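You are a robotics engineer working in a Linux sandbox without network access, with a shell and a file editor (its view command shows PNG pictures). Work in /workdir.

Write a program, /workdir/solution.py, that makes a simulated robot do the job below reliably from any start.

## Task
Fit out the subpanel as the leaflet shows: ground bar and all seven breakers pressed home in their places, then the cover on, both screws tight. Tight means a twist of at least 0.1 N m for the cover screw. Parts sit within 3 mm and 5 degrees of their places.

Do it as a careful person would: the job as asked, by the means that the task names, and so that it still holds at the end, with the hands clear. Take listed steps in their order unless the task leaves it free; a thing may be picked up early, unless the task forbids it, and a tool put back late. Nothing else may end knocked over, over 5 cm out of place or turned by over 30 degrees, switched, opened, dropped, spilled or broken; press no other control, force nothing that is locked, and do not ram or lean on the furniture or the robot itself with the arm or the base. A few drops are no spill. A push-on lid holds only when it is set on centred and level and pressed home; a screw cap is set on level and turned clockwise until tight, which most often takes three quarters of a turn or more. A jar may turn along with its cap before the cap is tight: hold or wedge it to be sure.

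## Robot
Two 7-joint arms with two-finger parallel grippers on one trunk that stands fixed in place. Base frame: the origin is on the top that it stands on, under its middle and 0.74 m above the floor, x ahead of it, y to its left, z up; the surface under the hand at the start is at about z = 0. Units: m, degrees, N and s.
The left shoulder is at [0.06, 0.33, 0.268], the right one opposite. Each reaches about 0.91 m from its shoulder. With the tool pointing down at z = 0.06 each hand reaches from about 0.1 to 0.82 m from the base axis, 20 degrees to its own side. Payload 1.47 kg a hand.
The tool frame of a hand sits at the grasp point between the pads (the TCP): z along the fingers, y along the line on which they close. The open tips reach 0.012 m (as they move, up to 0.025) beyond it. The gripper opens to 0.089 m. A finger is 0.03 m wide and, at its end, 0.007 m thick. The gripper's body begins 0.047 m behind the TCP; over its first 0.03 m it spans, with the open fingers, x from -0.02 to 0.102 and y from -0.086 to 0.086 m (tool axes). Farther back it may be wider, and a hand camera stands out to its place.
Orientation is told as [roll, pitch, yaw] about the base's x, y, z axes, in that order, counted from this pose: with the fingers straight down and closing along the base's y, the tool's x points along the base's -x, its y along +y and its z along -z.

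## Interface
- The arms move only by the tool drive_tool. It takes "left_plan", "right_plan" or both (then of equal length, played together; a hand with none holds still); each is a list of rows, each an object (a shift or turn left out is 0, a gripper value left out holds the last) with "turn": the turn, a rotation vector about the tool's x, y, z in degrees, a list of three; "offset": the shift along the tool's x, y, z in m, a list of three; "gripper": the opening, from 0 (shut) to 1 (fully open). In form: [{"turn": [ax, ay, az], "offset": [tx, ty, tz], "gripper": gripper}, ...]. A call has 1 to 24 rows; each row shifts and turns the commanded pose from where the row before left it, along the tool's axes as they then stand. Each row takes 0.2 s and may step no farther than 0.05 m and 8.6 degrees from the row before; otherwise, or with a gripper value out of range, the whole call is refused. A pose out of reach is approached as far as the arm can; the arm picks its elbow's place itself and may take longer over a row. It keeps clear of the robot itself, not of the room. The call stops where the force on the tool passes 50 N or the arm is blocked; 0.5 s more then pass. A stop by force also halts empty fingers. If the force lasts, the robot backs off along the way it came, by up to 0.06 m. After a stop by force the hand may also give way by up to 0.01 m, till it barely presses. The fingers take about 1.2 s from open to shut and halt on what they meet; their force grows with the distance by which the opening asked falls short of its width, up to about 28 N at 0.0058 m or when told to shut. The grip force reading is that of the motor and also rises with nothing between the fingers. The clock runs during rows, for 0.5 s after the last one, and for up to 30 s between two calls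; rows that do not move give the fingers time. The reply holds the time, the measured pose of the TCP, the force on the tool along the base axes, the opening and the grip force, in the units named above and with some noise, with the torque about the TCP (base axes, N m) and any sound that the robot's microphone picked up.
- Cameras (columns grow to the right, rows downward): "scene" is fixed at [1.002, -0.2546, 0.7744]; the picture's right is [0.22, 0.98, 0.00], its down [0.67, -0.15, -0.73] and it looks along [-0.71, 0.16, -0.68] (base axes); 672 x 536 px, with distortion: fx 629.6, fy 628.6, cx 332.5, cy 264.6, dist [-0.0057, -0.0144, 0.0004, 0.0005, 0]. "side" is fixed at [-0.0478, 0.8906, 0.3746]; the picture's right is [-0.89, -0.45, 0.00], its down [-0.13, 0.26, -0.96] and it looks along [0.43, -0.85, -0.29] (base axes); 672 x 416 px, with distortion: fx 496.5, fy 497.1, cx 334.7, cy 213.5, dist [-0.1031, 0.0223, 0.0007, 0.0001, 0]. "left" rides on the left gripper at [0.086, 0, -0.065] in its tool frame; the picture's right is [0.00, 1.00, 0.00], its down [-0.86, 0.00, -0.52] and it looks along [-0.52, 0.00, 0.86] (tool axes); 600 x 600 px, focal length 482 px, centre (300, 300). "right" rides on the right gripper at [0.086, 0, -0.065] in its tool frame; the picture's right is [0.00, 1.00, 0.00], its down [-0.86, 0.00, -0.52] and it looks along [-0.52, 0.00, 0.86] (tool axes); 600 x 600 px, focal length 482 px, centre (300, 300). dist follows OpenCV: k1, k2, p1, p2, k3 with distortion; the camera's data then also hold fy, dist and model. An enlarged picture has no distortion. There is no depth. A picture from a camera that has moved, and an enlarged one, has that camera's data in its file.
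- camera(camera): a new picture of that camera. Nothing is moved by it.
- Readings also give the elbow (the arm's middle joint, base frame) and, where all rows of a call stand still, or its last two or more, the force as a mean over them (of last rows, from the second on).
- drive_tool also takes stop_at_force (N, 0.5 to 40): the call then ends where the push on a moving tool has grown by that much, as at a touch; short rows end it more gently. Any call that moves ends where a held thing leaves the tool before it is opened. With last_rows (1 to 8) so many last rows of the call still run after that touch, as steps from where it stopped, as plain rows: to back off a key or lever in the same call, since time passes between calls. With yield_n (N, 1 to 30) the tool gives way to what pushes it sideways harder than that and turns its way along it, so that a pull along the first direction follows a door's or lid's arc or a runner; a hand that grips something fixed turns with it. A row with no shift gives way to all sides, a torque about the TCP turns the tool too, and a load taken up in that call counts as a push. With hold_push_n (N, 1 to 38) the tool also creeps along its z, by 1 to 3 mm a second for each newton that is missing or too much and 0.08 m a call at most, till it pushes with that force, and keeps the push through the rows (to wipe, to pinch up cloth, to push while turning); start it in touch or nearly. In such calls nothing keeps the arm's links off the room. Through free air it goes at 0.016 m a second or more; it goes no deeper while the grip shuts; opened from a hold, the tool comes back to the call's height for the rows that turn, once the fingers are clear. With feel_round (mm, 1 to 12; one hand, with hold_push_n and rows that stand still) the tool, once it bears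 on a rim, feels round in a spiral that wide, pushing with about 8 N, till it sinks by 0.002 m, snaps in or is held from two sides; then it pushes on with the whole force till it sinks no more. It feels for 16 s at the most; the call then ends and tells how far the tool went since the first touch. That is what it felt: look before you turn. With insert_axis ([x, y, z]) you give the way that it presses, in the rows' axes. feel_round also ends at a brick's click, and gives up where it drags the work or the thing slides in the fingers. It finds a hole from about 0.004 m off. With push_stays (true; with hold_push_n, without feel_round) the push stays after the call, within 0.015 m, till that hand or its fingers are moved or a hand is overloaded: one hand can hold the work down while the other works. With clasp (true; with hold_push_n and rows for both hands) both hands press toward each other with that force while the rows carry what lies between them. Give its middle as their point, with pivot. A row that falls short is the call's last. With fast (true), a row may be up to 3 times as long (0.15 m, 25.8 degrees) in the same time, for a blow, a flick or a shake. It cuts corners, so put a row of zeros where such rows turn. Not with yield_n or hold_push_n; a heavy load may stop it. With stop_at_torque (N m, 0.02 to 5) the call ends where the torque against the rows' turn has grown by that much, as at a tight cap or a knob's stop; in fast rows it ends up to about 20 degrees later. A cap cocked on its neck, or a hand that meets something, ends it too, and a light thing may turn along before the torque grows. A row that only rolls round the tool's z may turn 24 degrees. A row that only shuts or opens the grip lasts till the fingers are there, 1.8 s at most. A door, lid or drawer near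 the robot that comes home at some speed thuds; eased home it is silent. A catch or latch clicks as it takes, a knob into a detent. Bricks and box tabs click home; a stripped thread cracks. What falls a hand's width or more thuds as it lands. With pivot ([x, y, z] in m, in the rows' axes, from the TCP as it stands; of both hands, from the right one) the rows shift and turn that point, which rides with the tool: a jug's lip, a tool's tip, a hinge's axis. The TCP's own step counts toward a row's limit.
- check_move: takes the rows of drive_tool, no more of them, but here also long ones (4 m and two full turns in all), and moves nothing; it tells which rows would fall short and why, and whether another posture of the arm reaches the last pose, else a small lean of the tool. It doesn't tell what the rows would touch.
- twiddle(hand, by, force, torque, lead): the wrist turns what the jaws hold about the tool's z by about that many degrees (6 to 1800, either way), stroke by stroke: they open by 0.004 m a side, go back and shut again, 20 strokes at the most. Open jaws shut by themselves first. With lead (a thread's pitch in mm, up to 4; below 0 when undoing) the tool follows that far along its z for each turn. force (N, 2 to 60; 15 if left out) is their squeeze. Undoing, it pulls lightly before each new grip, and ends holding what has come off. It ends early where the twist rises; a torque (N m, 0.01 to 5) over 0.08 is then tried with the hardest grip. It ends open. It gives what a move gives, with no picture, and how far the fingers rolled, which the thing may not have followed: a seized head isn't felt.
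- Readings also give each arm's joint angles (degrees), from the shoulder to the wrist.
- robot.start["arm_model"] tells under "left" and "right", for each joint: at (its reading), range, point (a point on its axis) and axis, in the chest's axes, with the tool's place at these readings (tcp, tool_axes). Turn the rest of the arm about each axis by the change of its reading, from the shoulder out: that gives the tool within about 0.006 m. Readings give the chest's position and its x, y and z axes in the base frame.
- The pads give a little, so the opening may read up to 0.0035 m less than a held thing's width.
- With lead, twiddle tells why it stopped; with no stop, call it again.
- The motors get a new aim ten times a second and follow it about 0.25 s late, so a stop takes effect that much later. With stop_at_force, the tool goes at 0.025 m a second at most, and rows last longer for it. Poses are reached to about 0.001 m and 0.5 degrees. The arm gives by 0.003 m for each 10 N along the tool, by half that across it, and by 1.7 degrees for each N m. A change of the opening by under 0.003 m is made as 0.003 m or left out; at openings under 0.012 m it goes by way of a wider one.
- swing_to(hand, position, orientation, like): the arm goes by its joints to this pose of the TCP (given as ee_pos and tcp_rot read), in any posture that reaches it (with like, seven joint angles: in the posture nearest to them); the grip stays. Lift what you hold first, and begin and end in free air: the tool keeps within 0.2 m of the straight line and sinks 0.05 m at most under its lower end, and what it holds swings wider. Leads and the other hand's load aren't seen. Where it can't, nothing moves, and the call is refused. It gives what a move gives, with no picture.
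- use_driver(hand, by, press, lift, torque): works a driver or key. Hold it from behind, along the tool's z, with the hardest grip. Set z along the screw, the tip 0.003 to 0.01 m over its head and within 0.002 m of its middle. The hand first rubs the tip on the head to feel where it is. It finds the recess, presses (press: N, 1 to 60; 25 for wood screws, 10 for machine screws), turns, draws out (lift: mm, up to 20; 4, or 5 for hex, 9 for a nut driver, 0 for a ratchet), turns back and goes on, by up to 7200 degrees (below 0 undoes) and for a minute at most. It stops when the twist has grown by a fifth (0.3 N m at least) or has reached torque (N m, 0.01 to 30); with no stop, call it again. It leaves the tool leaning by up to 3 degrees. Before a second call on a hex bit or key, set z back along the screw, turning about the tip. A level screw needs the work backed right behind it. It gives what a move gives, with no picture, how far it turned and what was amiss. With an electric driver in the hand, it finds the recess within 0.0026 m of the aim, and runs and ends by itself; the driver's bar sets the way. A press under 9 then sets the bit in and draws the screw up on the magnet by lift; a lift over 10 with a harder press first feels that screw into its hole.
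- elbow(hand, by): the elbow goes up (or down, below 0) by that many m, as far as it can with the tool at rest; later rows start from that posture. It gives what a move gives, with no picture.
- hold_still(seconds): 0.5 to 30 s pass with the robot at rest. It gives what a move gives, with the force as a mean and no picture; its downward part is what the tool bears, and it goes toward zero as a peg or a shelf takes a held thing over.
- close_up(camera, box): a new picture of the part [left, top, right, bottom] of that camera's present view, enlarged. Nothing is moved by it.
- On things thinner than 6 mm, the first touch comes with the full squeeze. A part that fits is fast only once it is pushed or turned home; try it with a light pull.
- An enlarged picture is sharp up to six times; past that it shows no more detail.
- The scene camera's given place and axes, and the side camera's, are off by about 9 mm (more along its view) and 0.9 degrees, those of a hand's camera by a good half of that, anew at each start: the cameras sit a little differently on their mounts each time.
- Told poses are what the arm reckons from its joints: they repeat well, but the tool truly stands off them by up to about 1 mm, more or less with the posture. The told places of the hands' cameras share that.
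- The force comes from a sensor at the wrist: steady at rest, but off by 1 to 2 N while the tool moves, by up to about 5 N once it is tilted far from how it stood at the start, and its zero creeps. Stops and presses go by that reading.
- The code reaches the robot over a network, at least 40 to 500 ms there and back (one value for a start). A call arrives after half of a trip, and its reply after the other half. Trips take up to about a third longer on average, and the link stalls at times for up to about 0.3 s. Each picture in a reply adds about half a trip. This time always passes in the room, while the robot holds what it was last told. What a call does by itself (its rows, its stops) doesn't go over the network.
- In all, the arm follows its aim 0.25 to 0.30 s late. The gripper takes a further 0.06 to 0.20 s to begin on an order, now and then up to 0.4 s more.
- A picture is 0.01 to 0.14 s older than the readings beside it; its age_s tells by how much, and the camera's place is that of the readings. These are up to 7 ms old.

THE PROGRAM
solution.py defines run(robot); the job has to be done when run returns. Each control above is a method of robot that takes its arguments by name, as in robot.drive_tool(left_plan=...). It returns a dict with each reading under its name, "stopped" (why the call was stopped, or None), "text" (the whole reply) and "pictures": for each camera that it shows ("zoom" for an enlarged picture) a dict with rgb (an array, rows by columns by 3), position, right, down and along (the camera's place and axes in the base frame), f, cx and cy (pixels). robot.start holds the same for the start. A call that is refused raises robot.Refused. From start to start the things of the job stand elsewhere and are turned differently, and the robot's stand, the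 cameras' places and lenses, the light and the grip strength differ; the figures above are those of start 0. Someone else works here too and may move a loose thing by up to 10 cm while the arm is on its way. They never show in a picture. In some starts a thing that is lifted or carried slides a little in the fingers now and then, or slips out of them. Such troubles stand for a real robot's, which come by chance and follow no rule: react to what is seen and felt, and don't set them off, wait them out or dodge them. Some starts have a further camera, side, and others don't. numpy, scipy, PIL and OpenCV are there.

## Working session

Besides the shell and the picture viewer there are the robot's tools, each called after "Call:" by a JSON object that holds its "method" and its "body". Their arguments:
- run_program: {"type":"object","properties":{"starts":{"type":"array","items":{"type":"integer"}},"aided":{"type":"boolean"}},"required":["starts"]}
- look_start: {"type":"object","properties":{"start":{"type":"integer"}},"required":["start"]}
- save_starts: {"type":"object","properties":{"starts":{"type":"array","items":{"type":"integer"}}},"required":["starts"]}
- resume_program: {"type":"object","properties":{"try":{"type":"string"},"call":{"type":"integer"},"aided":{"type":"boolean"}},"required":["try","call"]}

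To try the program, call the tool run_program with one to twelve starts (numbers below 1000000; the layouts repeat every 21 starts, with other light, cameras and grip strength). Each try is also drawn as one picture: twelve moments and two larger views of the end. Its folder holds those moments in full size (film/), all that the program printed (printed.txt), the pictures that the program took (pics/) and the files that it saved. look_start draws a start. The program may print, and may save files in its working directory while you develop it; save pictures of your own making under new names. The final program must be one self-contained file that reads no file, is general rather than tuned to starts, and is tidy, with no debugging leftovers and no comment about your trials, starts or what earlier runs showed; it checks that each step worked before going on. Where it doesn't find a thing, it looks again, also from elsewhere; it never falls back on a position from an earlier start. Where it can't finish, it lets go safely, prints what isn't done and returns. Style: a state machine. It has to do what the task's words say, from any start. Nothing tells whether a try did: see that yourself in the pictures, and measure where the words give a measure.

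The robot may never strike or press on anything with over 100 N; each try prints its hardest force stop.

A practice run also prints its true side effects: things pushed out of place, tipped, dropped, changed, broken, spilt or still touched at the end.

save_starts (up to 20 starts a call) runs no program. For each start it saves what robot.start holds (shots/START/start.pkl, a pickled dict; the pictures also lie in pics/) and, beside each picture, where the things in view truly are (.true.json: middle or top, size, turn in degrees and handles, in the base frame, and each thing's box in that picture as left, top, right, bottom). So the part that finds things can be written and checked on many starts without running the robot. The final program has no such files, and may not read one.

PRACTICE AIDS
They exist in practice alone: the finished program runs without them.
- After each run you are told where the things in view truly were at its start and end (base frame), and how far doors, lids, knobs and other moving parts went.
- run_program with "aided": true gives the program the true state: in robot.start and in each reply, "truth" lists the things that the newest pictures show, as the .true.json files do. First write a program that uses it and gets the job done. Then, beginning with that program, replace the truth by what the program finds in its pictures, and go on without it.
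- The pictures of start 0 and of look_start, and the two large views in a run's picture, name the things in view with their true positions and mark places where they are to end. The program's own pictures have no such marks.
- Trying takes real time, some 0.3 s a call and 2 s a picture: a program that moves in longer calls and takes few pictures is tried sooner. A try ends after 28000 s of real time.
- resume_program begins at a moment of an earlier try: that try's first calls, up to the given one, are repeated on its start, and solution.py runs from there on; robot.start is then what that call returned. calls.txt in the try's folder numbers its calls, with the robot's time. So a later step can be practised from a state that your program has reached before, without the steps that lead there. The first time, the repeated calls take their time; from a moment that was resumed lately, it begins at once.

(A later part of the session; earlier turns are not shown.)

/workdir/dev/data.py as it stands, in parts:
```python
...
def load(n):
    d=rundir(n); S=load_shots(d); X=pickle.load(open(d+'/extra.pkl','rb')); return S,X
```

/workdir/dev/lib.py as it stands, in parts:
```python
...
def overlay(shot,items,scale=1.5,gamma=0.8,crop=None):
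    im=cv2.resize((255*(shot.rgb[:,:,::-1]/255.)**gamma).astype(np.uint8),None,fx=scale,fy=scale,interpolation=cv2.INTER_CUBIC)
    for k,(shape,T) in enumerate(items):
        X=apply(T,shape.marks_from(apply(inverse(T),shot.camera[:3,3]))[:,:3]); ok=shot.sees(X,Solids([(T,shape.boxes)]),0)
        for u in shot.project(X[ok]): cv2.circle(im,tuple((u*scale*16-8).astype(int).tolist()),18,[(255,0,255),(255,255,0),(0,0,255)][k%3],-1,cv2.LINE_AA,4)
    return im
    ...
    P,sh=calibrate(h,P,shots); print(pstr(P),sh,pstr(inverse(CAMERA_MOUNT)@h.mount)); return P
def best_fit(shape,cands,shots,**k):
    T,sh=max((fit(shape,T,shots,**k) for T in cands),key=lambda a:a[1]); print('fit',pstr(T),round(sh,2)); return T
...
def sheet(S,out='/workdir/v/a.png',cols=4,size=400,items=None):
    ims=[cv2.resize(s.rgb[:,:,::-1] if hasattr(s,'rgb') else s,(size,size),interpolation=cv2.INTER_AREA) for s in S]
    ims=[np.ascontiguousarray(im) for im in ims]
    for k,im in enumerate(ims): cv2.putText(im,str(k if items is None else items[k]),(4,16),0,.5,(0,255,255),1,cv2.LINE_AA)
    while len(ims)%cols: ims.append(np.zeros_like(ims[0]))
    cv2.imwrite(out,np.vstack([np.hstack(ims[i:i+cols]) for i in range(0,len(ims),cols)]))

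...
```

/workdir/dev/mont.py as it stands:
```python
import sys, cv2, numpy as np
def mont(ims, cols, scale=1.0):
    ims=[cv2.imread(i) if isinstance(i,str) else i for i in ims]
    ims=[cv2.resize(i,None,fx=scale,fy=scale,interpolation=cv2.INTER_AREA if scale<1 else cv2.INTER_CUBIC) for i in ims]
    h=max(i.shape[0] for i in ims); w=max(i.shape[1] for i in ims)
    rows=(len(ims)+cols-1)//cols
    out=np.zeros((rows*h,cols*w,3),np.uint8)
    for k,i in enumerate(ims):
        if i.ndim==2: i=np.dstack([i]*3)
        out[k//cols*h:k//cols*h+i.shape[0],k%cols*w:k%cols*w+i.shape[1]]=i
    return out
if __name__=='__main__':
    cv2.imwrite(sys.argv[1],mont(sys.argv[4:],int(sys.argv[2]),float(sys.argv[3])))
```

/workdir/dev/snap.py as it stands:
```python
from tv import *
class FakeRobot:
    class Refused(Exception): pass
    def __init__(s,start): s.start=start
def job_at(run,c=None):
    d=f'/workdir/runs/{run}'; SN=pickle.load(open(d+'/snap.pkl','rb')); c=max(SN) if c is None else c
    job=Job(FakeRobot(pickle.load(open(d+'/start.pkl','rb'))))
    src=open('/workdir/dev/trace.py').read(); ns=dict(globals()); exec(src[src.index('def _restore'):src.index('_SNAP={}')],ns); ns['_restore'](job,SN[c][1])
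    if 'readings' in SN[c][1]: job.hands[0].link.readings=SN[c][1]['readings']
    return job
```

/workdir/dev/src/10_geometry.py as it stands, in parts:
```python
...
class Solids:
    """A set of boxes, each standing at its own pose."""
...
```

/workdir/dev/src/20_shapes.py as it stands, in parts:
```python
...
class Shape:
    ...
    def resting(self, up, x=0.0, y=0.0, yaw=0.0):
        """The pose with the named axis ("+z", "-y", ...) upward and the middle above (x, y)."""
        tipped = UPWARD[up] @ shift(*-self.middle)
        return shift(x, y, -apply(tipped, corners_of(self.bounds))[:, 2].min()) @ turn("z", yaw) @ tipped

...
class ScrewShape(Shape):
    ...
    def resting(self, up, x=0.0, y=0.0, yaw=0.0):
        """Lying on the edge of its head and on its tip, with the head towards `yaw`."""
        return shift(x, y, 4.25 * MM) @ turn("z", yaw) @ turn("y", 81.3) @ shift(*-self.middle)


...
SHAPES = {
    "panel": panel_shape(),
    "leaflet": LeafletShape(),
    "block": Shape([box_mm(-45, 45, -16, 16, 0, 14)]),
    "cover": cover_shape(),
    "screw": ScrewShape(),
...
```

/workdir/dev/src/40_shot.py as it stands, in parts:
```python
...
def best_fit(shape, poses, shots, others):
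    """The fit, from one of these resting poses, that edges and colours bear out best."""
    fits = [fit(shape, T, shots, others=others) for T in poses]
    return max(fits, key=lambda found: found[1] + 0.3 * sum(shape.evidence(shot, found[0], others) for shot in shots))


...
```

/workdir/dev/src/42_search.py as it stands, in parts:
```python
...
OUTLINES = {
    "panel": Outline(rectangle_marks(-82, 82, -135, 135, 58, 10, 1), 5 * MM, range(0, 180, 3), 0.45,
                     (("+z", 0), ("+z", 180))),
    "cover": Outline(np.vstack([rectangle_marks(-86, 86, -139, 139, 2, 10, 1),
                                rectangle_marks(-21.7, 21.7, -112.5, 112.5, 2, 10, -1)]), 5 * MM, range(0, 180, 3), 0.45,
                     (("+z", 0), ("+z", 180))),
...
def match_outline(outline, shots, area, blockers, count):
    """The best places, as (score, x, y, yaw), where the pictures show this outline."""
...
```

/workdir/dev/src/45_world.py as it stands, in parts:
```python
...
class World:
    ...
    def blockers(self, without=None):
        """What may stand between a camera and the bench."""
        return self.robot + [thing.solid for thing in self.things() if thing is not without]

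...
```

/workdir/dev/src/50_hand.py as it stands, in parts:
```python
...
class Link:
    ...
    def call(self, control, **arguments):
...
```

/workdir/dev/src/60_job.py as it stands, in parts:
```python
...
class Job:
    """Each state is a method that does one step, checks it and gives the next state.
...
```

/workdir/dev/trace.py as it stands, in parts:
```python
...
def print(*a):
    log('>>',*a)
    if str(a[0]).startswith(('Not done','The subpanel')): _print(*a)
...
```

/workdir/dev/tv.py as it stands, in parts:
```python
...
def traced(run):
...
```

View /workdir/v/a.png

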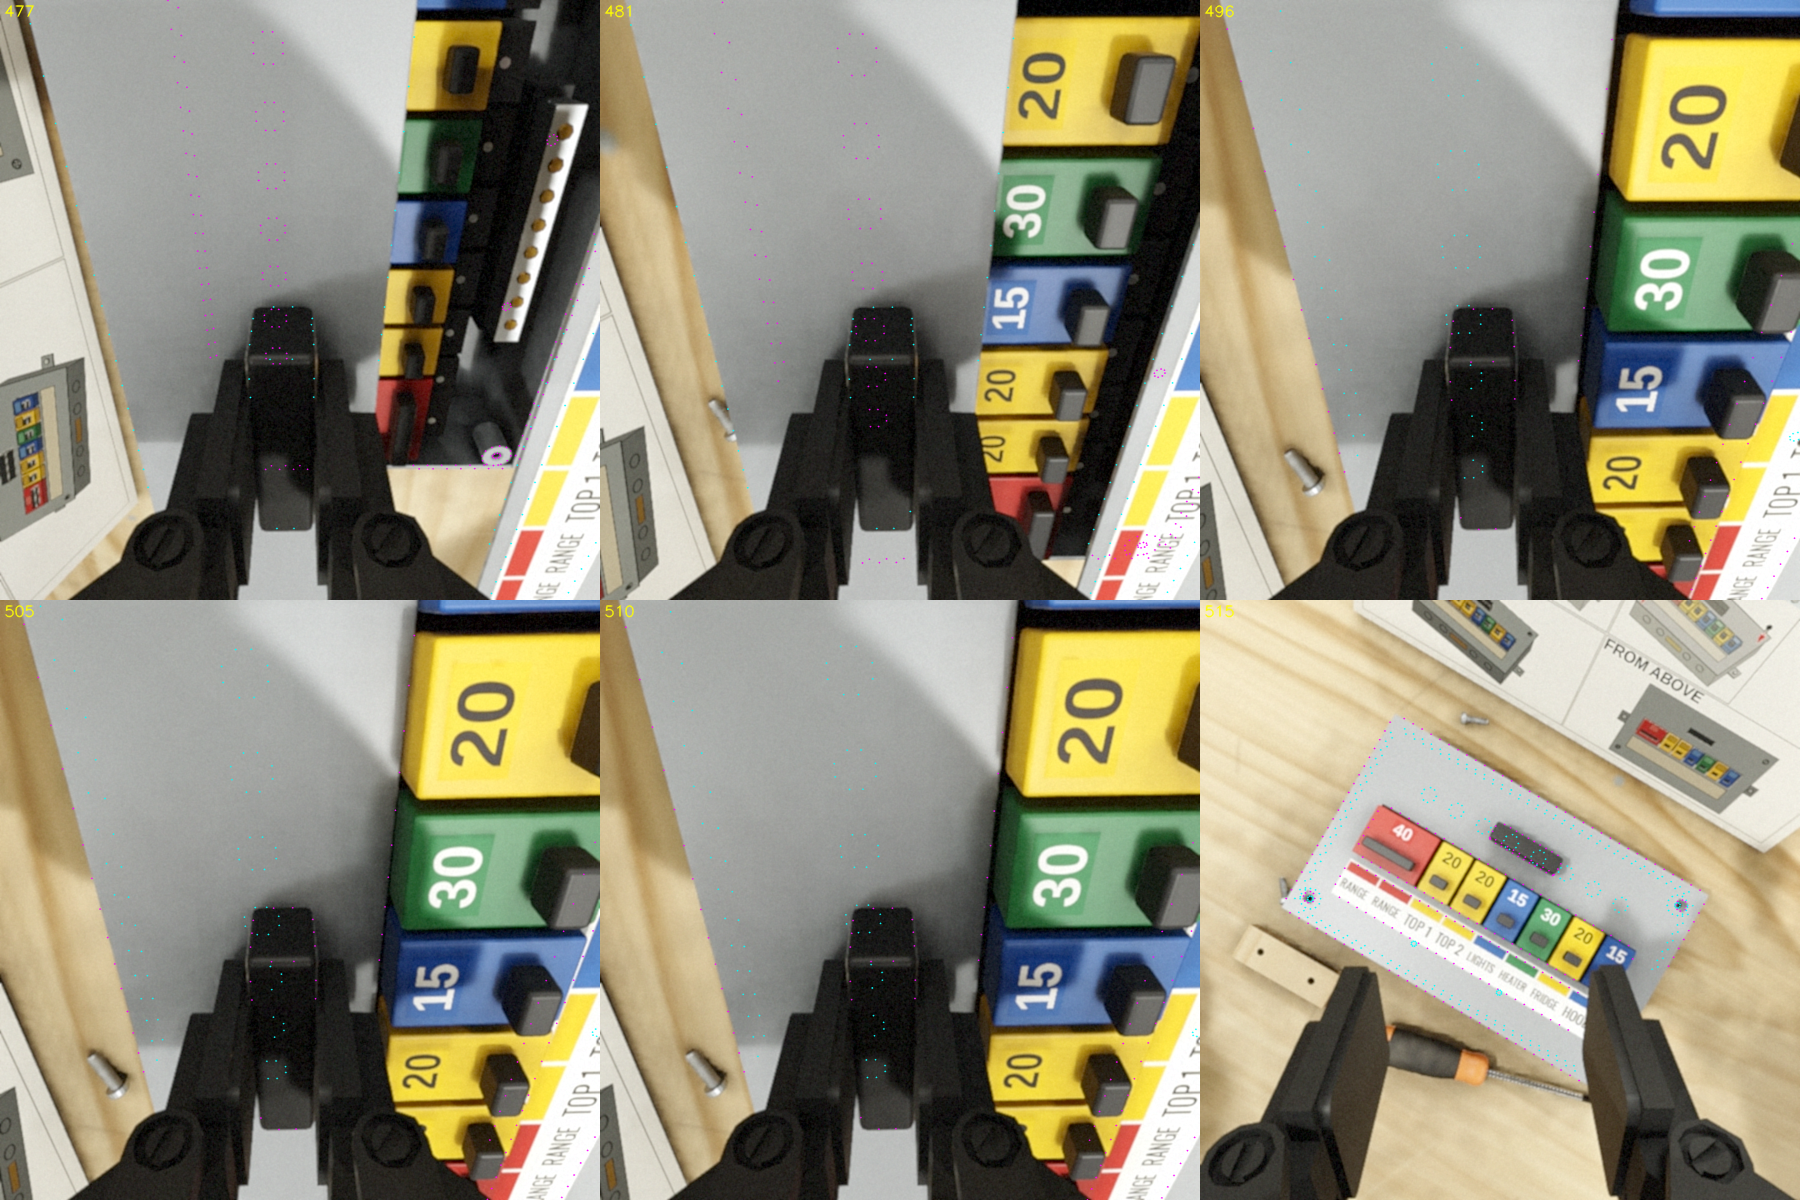

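```bash
cd /workdir/dev; sed -n '268,294p' ../runs/023_start0/log.txt | grep -v "^   line" | cut -c1-150; echo; sed -n '400,417p' ../runs/023_start0/log.txt | grep -v "^   line" | cut -c1-130;  sed -n '412p' ../runs/023_start0/log.txt | cut -c170-; echo; sed -n '196,214p;314,327p;386,402p;428,450p;478,492p' ../runs/023_start6/log.txt | grep -v "^   line" | cut -c1-170
```

```text
regrip call 260 t 463 cpu 63
   fit locate_load blue pic261 share 0.94 d[ 0.1 -0.   0.8] a0.7
   locate_load left by left d[ 0.1 -0.  -0.8] a0.7 trust 1.0
   fit locate_load blue pic264 share 0.82 d[-0.  -0.  -0.1] a0.1
   locate_load left by left d[-0.   0.   0.1] a0.1 trust 1.0
   fit locate_load blue pic266 share 0.94 d[-0.   0.2  1. ] a0.4
   locate_load left by right d[ 0.3  0.2 -0.9] a0.4 trust 1.0
   feel right left [-0.9  1.1 -0.3] a0.1 F[0.1 0.7 0.1]
   close_on right blue 39.9/40.0 at [358.8 145.2 226.1] lean 58 G [ 0.  -3.5 69.2] r[180.   0.  90.] F[-0.2  0.2  0.6]
regrip call 272 t 480 cpu 63
   fit locate_load blue pic273 share 0.85 d[-0.3  0.7 -0.6] a0.1
   locate_load right by right d[ 0.1 -0.1  0.9] a0.1 trust 1.0
carry call 273 t 480 cpu 63
   fit locate_load blue pic276 share 0.38 d[ 0.  -0.3  0.2] a1.3
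   fit locate_load blue pic276 share 0.36 d[-0.3 -2.  -2.1] a2.4
   fit locate_load blue pic276 share 0.64 d[ 0.1 -4.1 -6.2] a6.0
   fit locate_load blue pic276 share 0.41 d[0.2 1.3 1.1] a2.8
   fit locate_load blue pic276 share 0.87 d[ 0.  -1.   0.2] a3.1
   fit locate_load blue pic276 share 0.36 d[ 0.4 -1.1 -2.2] a2.2
   fit locate_load blue pic276 share 0.87 d[ 0.   1.9 -5.4] a6.8
   locate_load right by right d[-1.   0.   5.8] a3.1 trust 1.0
>> Setback: the blue breaker has shifted in the right hand.
recover call 276 t 486 cpu 64

inspect call 362 t 616 cpu 77
   fit refresh yellow pic366 share 0.95 d[ 0.2  0.2 -0. ] a0.2
pick call 366 t 627 cpu 77
   fit pick yellow pic370 share 0.79 d[ 0.2 -0.4 -0. ] a0.2
   feel right left [ 0.3 -0.2  0.4] a0.3 F[0.5 0.5 0.7]
   close_on right yellow 60.0/59.8 at [116.4 150.2  30.9] lean 0 G [ 14.  -19.   29.9] r[-90.   0.   0.] F[0.6 0.2 0.9]
regrip call 374 t 648 cpu 80
   fit locate_load yellow pic375 share 0.94 d[0.  0.6 0.3] a0.6
   locate_load right by right d[-0.6 -0.  -0.3] a0.6 trust 1.0
   REFUSED 377 swing_to {'hand': 'right', 'position': [0.388, 0.149, 0.196], 'orientation': [-31.477, 33.504, -114.789], 'like': [
   REFUSED 378 swing_to {'hand': 'right', 'position': [0.388, 0.149, 0.256], 'orientation': [-31.477, 33.504, -114.789], 'like': [
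   REFUSED 379 swing_to {'hand': 'right', 'position': [0.388, 0.149, 0.256], 'orientation': [-31.477, 33.504, -114.789], 'like': [
   REFUSED 380 swing_to {'hand': 'right', 'position': [0.388, 0.149, 0.256], 'orientation': [-31.477, 33.504, -114.789], 'like': [
>> Setback: the right arm finds no free way.
recover call 380 t 650 cpu 81
 50.728, -69.324]} swing_to was refused: it found no way there; nothing moved [-40.8, -29.1, -1.4, 122.4, -0.4, 86.8, -1.9] [119.6, 14.7, -37.6, 122.8, 12.0, 46.3, 160.7]

   feel left left [-0.1  0.2 -0.2] a0.4 F[-0.3 -0.2 -1.2]
seat_breaker call 192 t 334 cpu 47
   fit locate_load yellow pic193 share 0.73 d[-0.1  0.3  0.5] a1.6
   fit locate_load yellow pic193 share 0.72 d[-0.1  0.4  0.5] a1.6
   fit locate_load yellow pic193 share 0.34 d[ 0.2 -1.7 -2.2] a0.4
   fit locate_load yellow pic193 share 0.39 d[0.3 5.4 3.6] a4.2
   fit locate_load yellow pic193 share 0.36 d[ 0.   0.  -0.8] a2.2
   fit locate_load yellow pic193 share 0.63 d[ 0.5 -0.4  0.5] a7.9
   fit locate_load yellow pic193 share 0.71 d[-0.1  3.1  0.9] a8.4
   locate_load left by left d[ 0.3 -0.1 -0.5] a1.6 trust 1.0
   fit panel_in panel+ pic193 share 0.89 d[0.  0.2 0.1] a0.1
   [196] drive_tool left {'stop_at_force': 5.0} ["stopped in row 5 (left hand): the force on the tool changed by as much as was asked; the commanded pose now lies on the 
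   feel left left [ -0.3  -0.2 -13.3] a0.2 F[-0.2 -0.3 -1.2]
>> Setback: the yellow breaker does not enter its slot.
inspect call 263 t 435 cpu 62
   fit refresh blue pic265 share 0.93 d[-1.  -0.1  0. ] a0.1
   fit refresh screw pic265 share 0.86 d[-1.8 -1.5 -0. ] a7.0
pick call 265 t 442 cpu 62
   fit pick blue pic268 share 0.93 d[ 0.1 -0.9 -0. ] a0.3
   feel left left [-0.3 -0.8 -0.4] a0.2 F[-0.6 -0.2  0.2]
   close_on left blue 74.0/74.0 at [402.8 565.1  28.4] lean 0 G [  0.  -15.4  23. ] r[-90. -90.   0.] F[-0.4 -0.1  0.2]
   [273] drive_tool left {} ['stopped in row 3 (left hand): the held thing left the tool; the commanded pose is now the measured one'] F [-0.2, 0.0, 0.0] z 0.1087 o 0.047
>> Setback: the left hand was stopped: stopped in row 3 (left hand): the held thing left the tool; the commanded pose is now the measured one.
recover call 273 t 459 cpu 65
choose call 322 t 536 cpu 72
inspect call 322 t 536 cpu 74
   fit refresh green pic324 share 0.97 d[-0.2 -0.1  0. ] a0.1
pick call 324 t 540 cpu 75
   fit pick green pic327 share 0.93 d[-0.2 -0.6 -0. ] a0.0
   feel left left [ 0.3 -1.1  0. ] a0.3 F[-0.4  0.1  0.3]
   close_on left green 74.0/74.0 at [356.8 771.5  27.8] lean 0 G [  0.  -15.4  23. ] r[-90.  90.   0.] F[-0.3  0.3  0.7]
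regrip call 332 t 556 cpu 77
   fit locate_load green pic333 share 0.93 d[ 0.3 -1.4  0. ] a0.3
   locate_load left by left d[-1.4  0.4 -0. ] a0.3 trust 1.0
   [337] swing_to left {} ['stopped (left hand): the held thing left the tool; the commanded pose is now the measured one'] F [0.4, 0.4, 0.4] z 0.1734 o 0.0424
>> Setback: the left arm was stopped on its way: stopped (left hand): the held thing left the tool; the commanded pose is now the measured one.
recover call 337 t 563 cpu 78
regrip call 363 t 604 cpu 81
   fit locate_load green pic367 share 0.91 d[ 0.3 -0.9 -0.7] a0.5
   locate_load right by left d[ 0.8 -0.8 -0.5] a0.5 trust 1.0
   feel left left [ 0.5 -0.2  0. ] a0.3 F[-2.2  1.   1.4]
   close_on left green 40.0/40.0 at [298.9 113.5 181.2] lean 92 G [ 0.  -3.5 69.2] r[180.   0. -90.] F[-1.6  1.5  2.6]
regrip call 373 t 619 cpu 81
   fit locate_load green pic374 share 0.82 d[ 0.  -0.7 -0.5] a0.7
   locate_load left by left d[-0.3  0.4  0.7] a0.7 trust 1.0
carry call 374 t 619 cpu 81
   REFUSED 375 swing_to {'hand': 'left', 'position': [0.506, 0.402, 0.315], 'orientation': [41.384, -0.406, -120.867], 'like': [-14.98, -23.634, -5.19, 137.65, 42.469, 46
   fit locate_load green pic380 share 0.37 d[ 0.1 -2.  -0.2] a3.0
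   fit locate_load green pic380 share 0.93 d[ 0.1 -2.  -3.6] a4.4
   fit locate_load green pic380 share 0.88 d[ 0.1  3.4 -3.4] a3.1
   fit locate_load green pic380 share 0.32 d[ 0.5 -7.6  4.6] a2.8
   fit locate_load green pic380 share 0.91 d[ 0.1 -2.6  2.3] a3.2
   fit locate_load green pic380 share 0.42 d[-0.1  2.3 -2. ] a0.5
   fit locate_load green pic380 share 0.92 d[ 0.1 -4.8 -4.5] a14.4
   locate_load left by left d[ 2.1 -0.1  3.5] a4.4 trust 1.0
>> Setback: the green breaker has shifted in the left hand.
   fit panel_in panel+ pic407 share 0.83 d[-0.5  0.2  0.3] a0.0
   feel left left [-0.4  0.1 -0. ] a0.4 F[-0.7  0.1 -0.9]
seat_breaker call 410 t 671 cpu 83
   fit locate_load green pic411 share 0.37 d[-0.2  0.1  1.3] a0.9
   fit locate_load green pic411 share 0.87 d[-0.2 -0.  -4.1] a0.8
   fit locate_load green pic411 share 0.89 d[-0.   5.2 -3.7] a0.9
   fit locate_load green pic411 share 0.29 d[ 0.1 -4.3  1.6] a5.5
   fit locate_load green pic411 share 0.89 d[ 0.  -0.7  2.1] a0.8
   fit locate_load green pic411 share 0.32 d[-0.3  3.2 -2.5] a2.6
   fit locate_load green pic411 share 0.90 d[-0.  -3.5 -4.7] a9.2
   locate_load left by left d[ 0.8 -0.   3.7] a0.9 trust 1.0
>> Setback: the green breaker has shifted in the left hand.
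```

```bash
cd /workdir/dev; cat > mv.py <<'E'
"""mv.py run:call[:k] ... pictures with the k-th (default best) fit"""
from tv import *
ims=[]; labs=[]
for a in sys.argv[1:]:
    run,c,*k=a.split(':'); run=glob.glob(f'/workdir/runs/{run}*' if '_' not in run else f'/workdir/runs/{run}')[0].split('/')[-1]
    get,S,F=traced(run); s,fs=get(int(c)); fs=[f for f in fs if f[1] in SHAPES and f[1]!='panel']
    sel=[] if k==['raw'] or not fs else [fs[int(k[0]) if k else -1]]
    im=overlay(s,[(SHAPES[f[1]],f[3]) for f in sel],900/s.size[0],0.6); ims.append(im); labs.append(a)
n=len(ims); cols=min(n,3) if n<=6 else 4; sheet(ims,cols=cols,size={1:900,2:750,3:560,4:420}[cols],items=labs)
E
python mv.py 023_start0:273 023_start0:276:4 023_start6:193:0 023_start6:374 023_start6:380:1 023_start6:411:1
```

```text
(no output)
```

View /workdir/v/a.png

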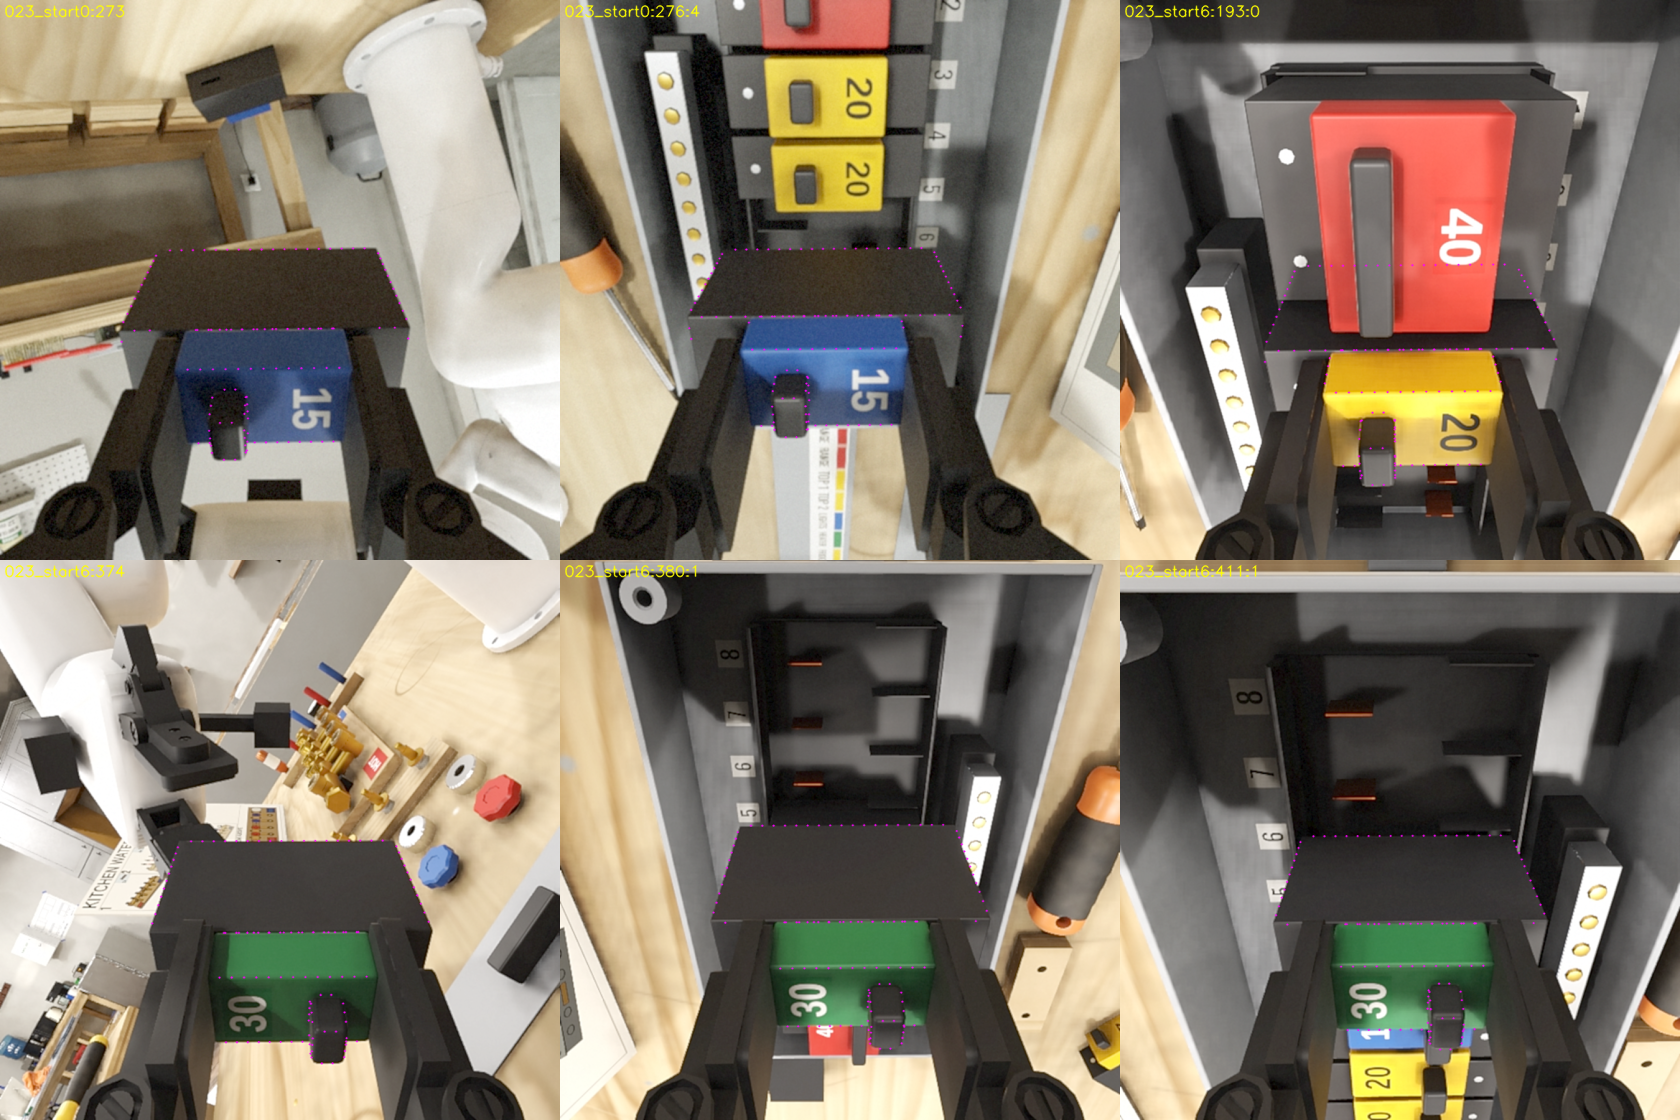

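```bash
cd /workdir/dev; head -8 ../runs/023_start0/log.txt | cut -c1-150; python - <<'E'
from snap import *
get,S,F=traced('023_start0'); job=Job(FakeRobot(pickle.load(open('/workdir/runs/023_start0/start.pkl','rb'))))
shots=[get(s['call'])[0] for s in S[:8]]
for n in range(1,8):
    m=match_outline(OUTLINES['panel'],shots[:n] if n<5 else shots[4:n],np.array([(0.1,-0.75),(0.62,0.75)]),Solids(job.world.blockers()),3)
    print(n,np.round(m,3).tolist(),[round(best_fit(SHAPES['panel'],[SHAPES['panel'].resting('+z',x,y,w+k) for k in(0,180)],shots[:n] if n<5 else shots[4:n],job.world.blockers())[1],2) for _,x,y,w in m])
sheet(shots,cols=4,size=300)
E
```

```text
find_panel call 0 t 0 cpu 1
>> Setback: the panel is not in sight.
recover call 8 t 12 cpu 4
find_panel call 8 t 12 cpu 4
survey call 12 t 18 cpu 5
calibrate call 35 t 60 cpu 9
   calib left [344.9 -59.7   0. ] r[0.  0.  0.1] 0.98 [2.4 0.2 2.5] r[0.2 0.3 0.1]
   calib right [344.4 -59.7  -0. ] r[ 0. -0. -0.] 0.97 [ 3.4  2.  -1.3] r[0.5 0.2 0.5]Traceback (most recent call last):
  File "<stdin>", line 6, in <module>
TypeError: best_fit() takes 3 positional arguments but 4 were given
```

View /workdir/v/a.png

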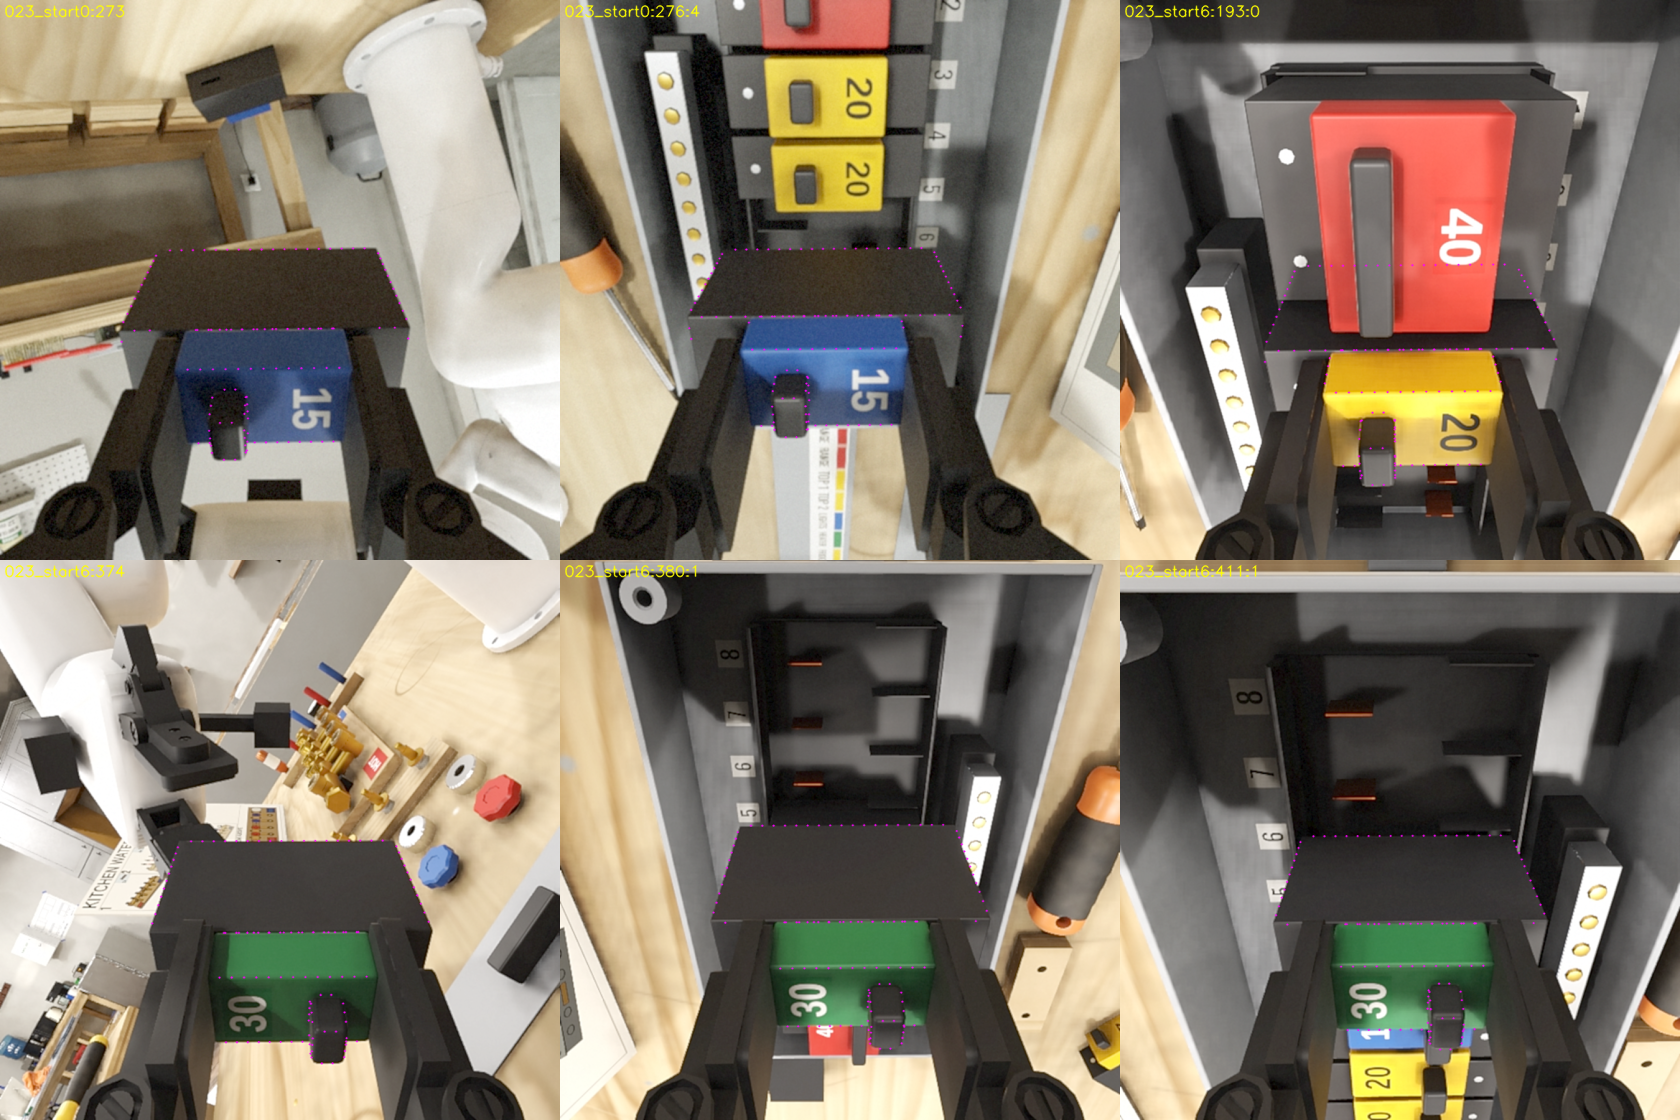

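```bash
cd /workdir/dev; sed -i 's/^def best_fit(/def best_fit_dev(/' lib.py; python - <<'E'
from snap import *
get,S,F=traced('023_start0'); job=Job(FakeRobot(pickle.load(open('/workdir/runs/023_start0/start.pkl','rb'))))
shots=[get(s['call'])[0] for s in S[:8]]
for n in range(1,6):
    m=match_outline(OUTLINES['panel'],shots[:n] if n<5 else shots[4:n],np.array([(0.1,-0.75),(0.62,0.75)]),Solids(job.world.blockers()),3)
    print(n,np.round(m,3).tolist(),[round(best_fit(SHAPES['panel'],[SHAPES['panel'].resting('+z',x,y,w+k) for k in(0,180)],shots[:n] if n<5 else shots[4:n],job.world.blockers())[1],2) for _,x,y,w in m])
sheet(shots[:6],cols=6,size=220)
E
```

```text
1 [[0.499, 0.26, 0.275, 162.0]] [0.18]
2 [[0.926, 0.34, -0.06, 177.0], [0.686, 0.37, -0.355, 0.0], [0.499, 0.26, 0.275, 162.0]] [0.39, 0.26, 0.18]
3 [[0.926, 0.34, -0.06, 177.0], [0.686, 0.37, -0.355, 0.0], [0.47, 0.365, 0.55, 81.0]] [0.39, 0.26, 0.17]
4 [[0.926, 0.34, -0.06, 177.0], [0.871, 0.37, -0.36, 0.0], [0.47, 0.365, 0.55, 81.0]] [0.39, 0.2, 0.17]
5 [[0.485, 0.375, 0.255, 3.0], [0.451, 0.345, -0.055, 177.0]] [0.14, 0.94]
```

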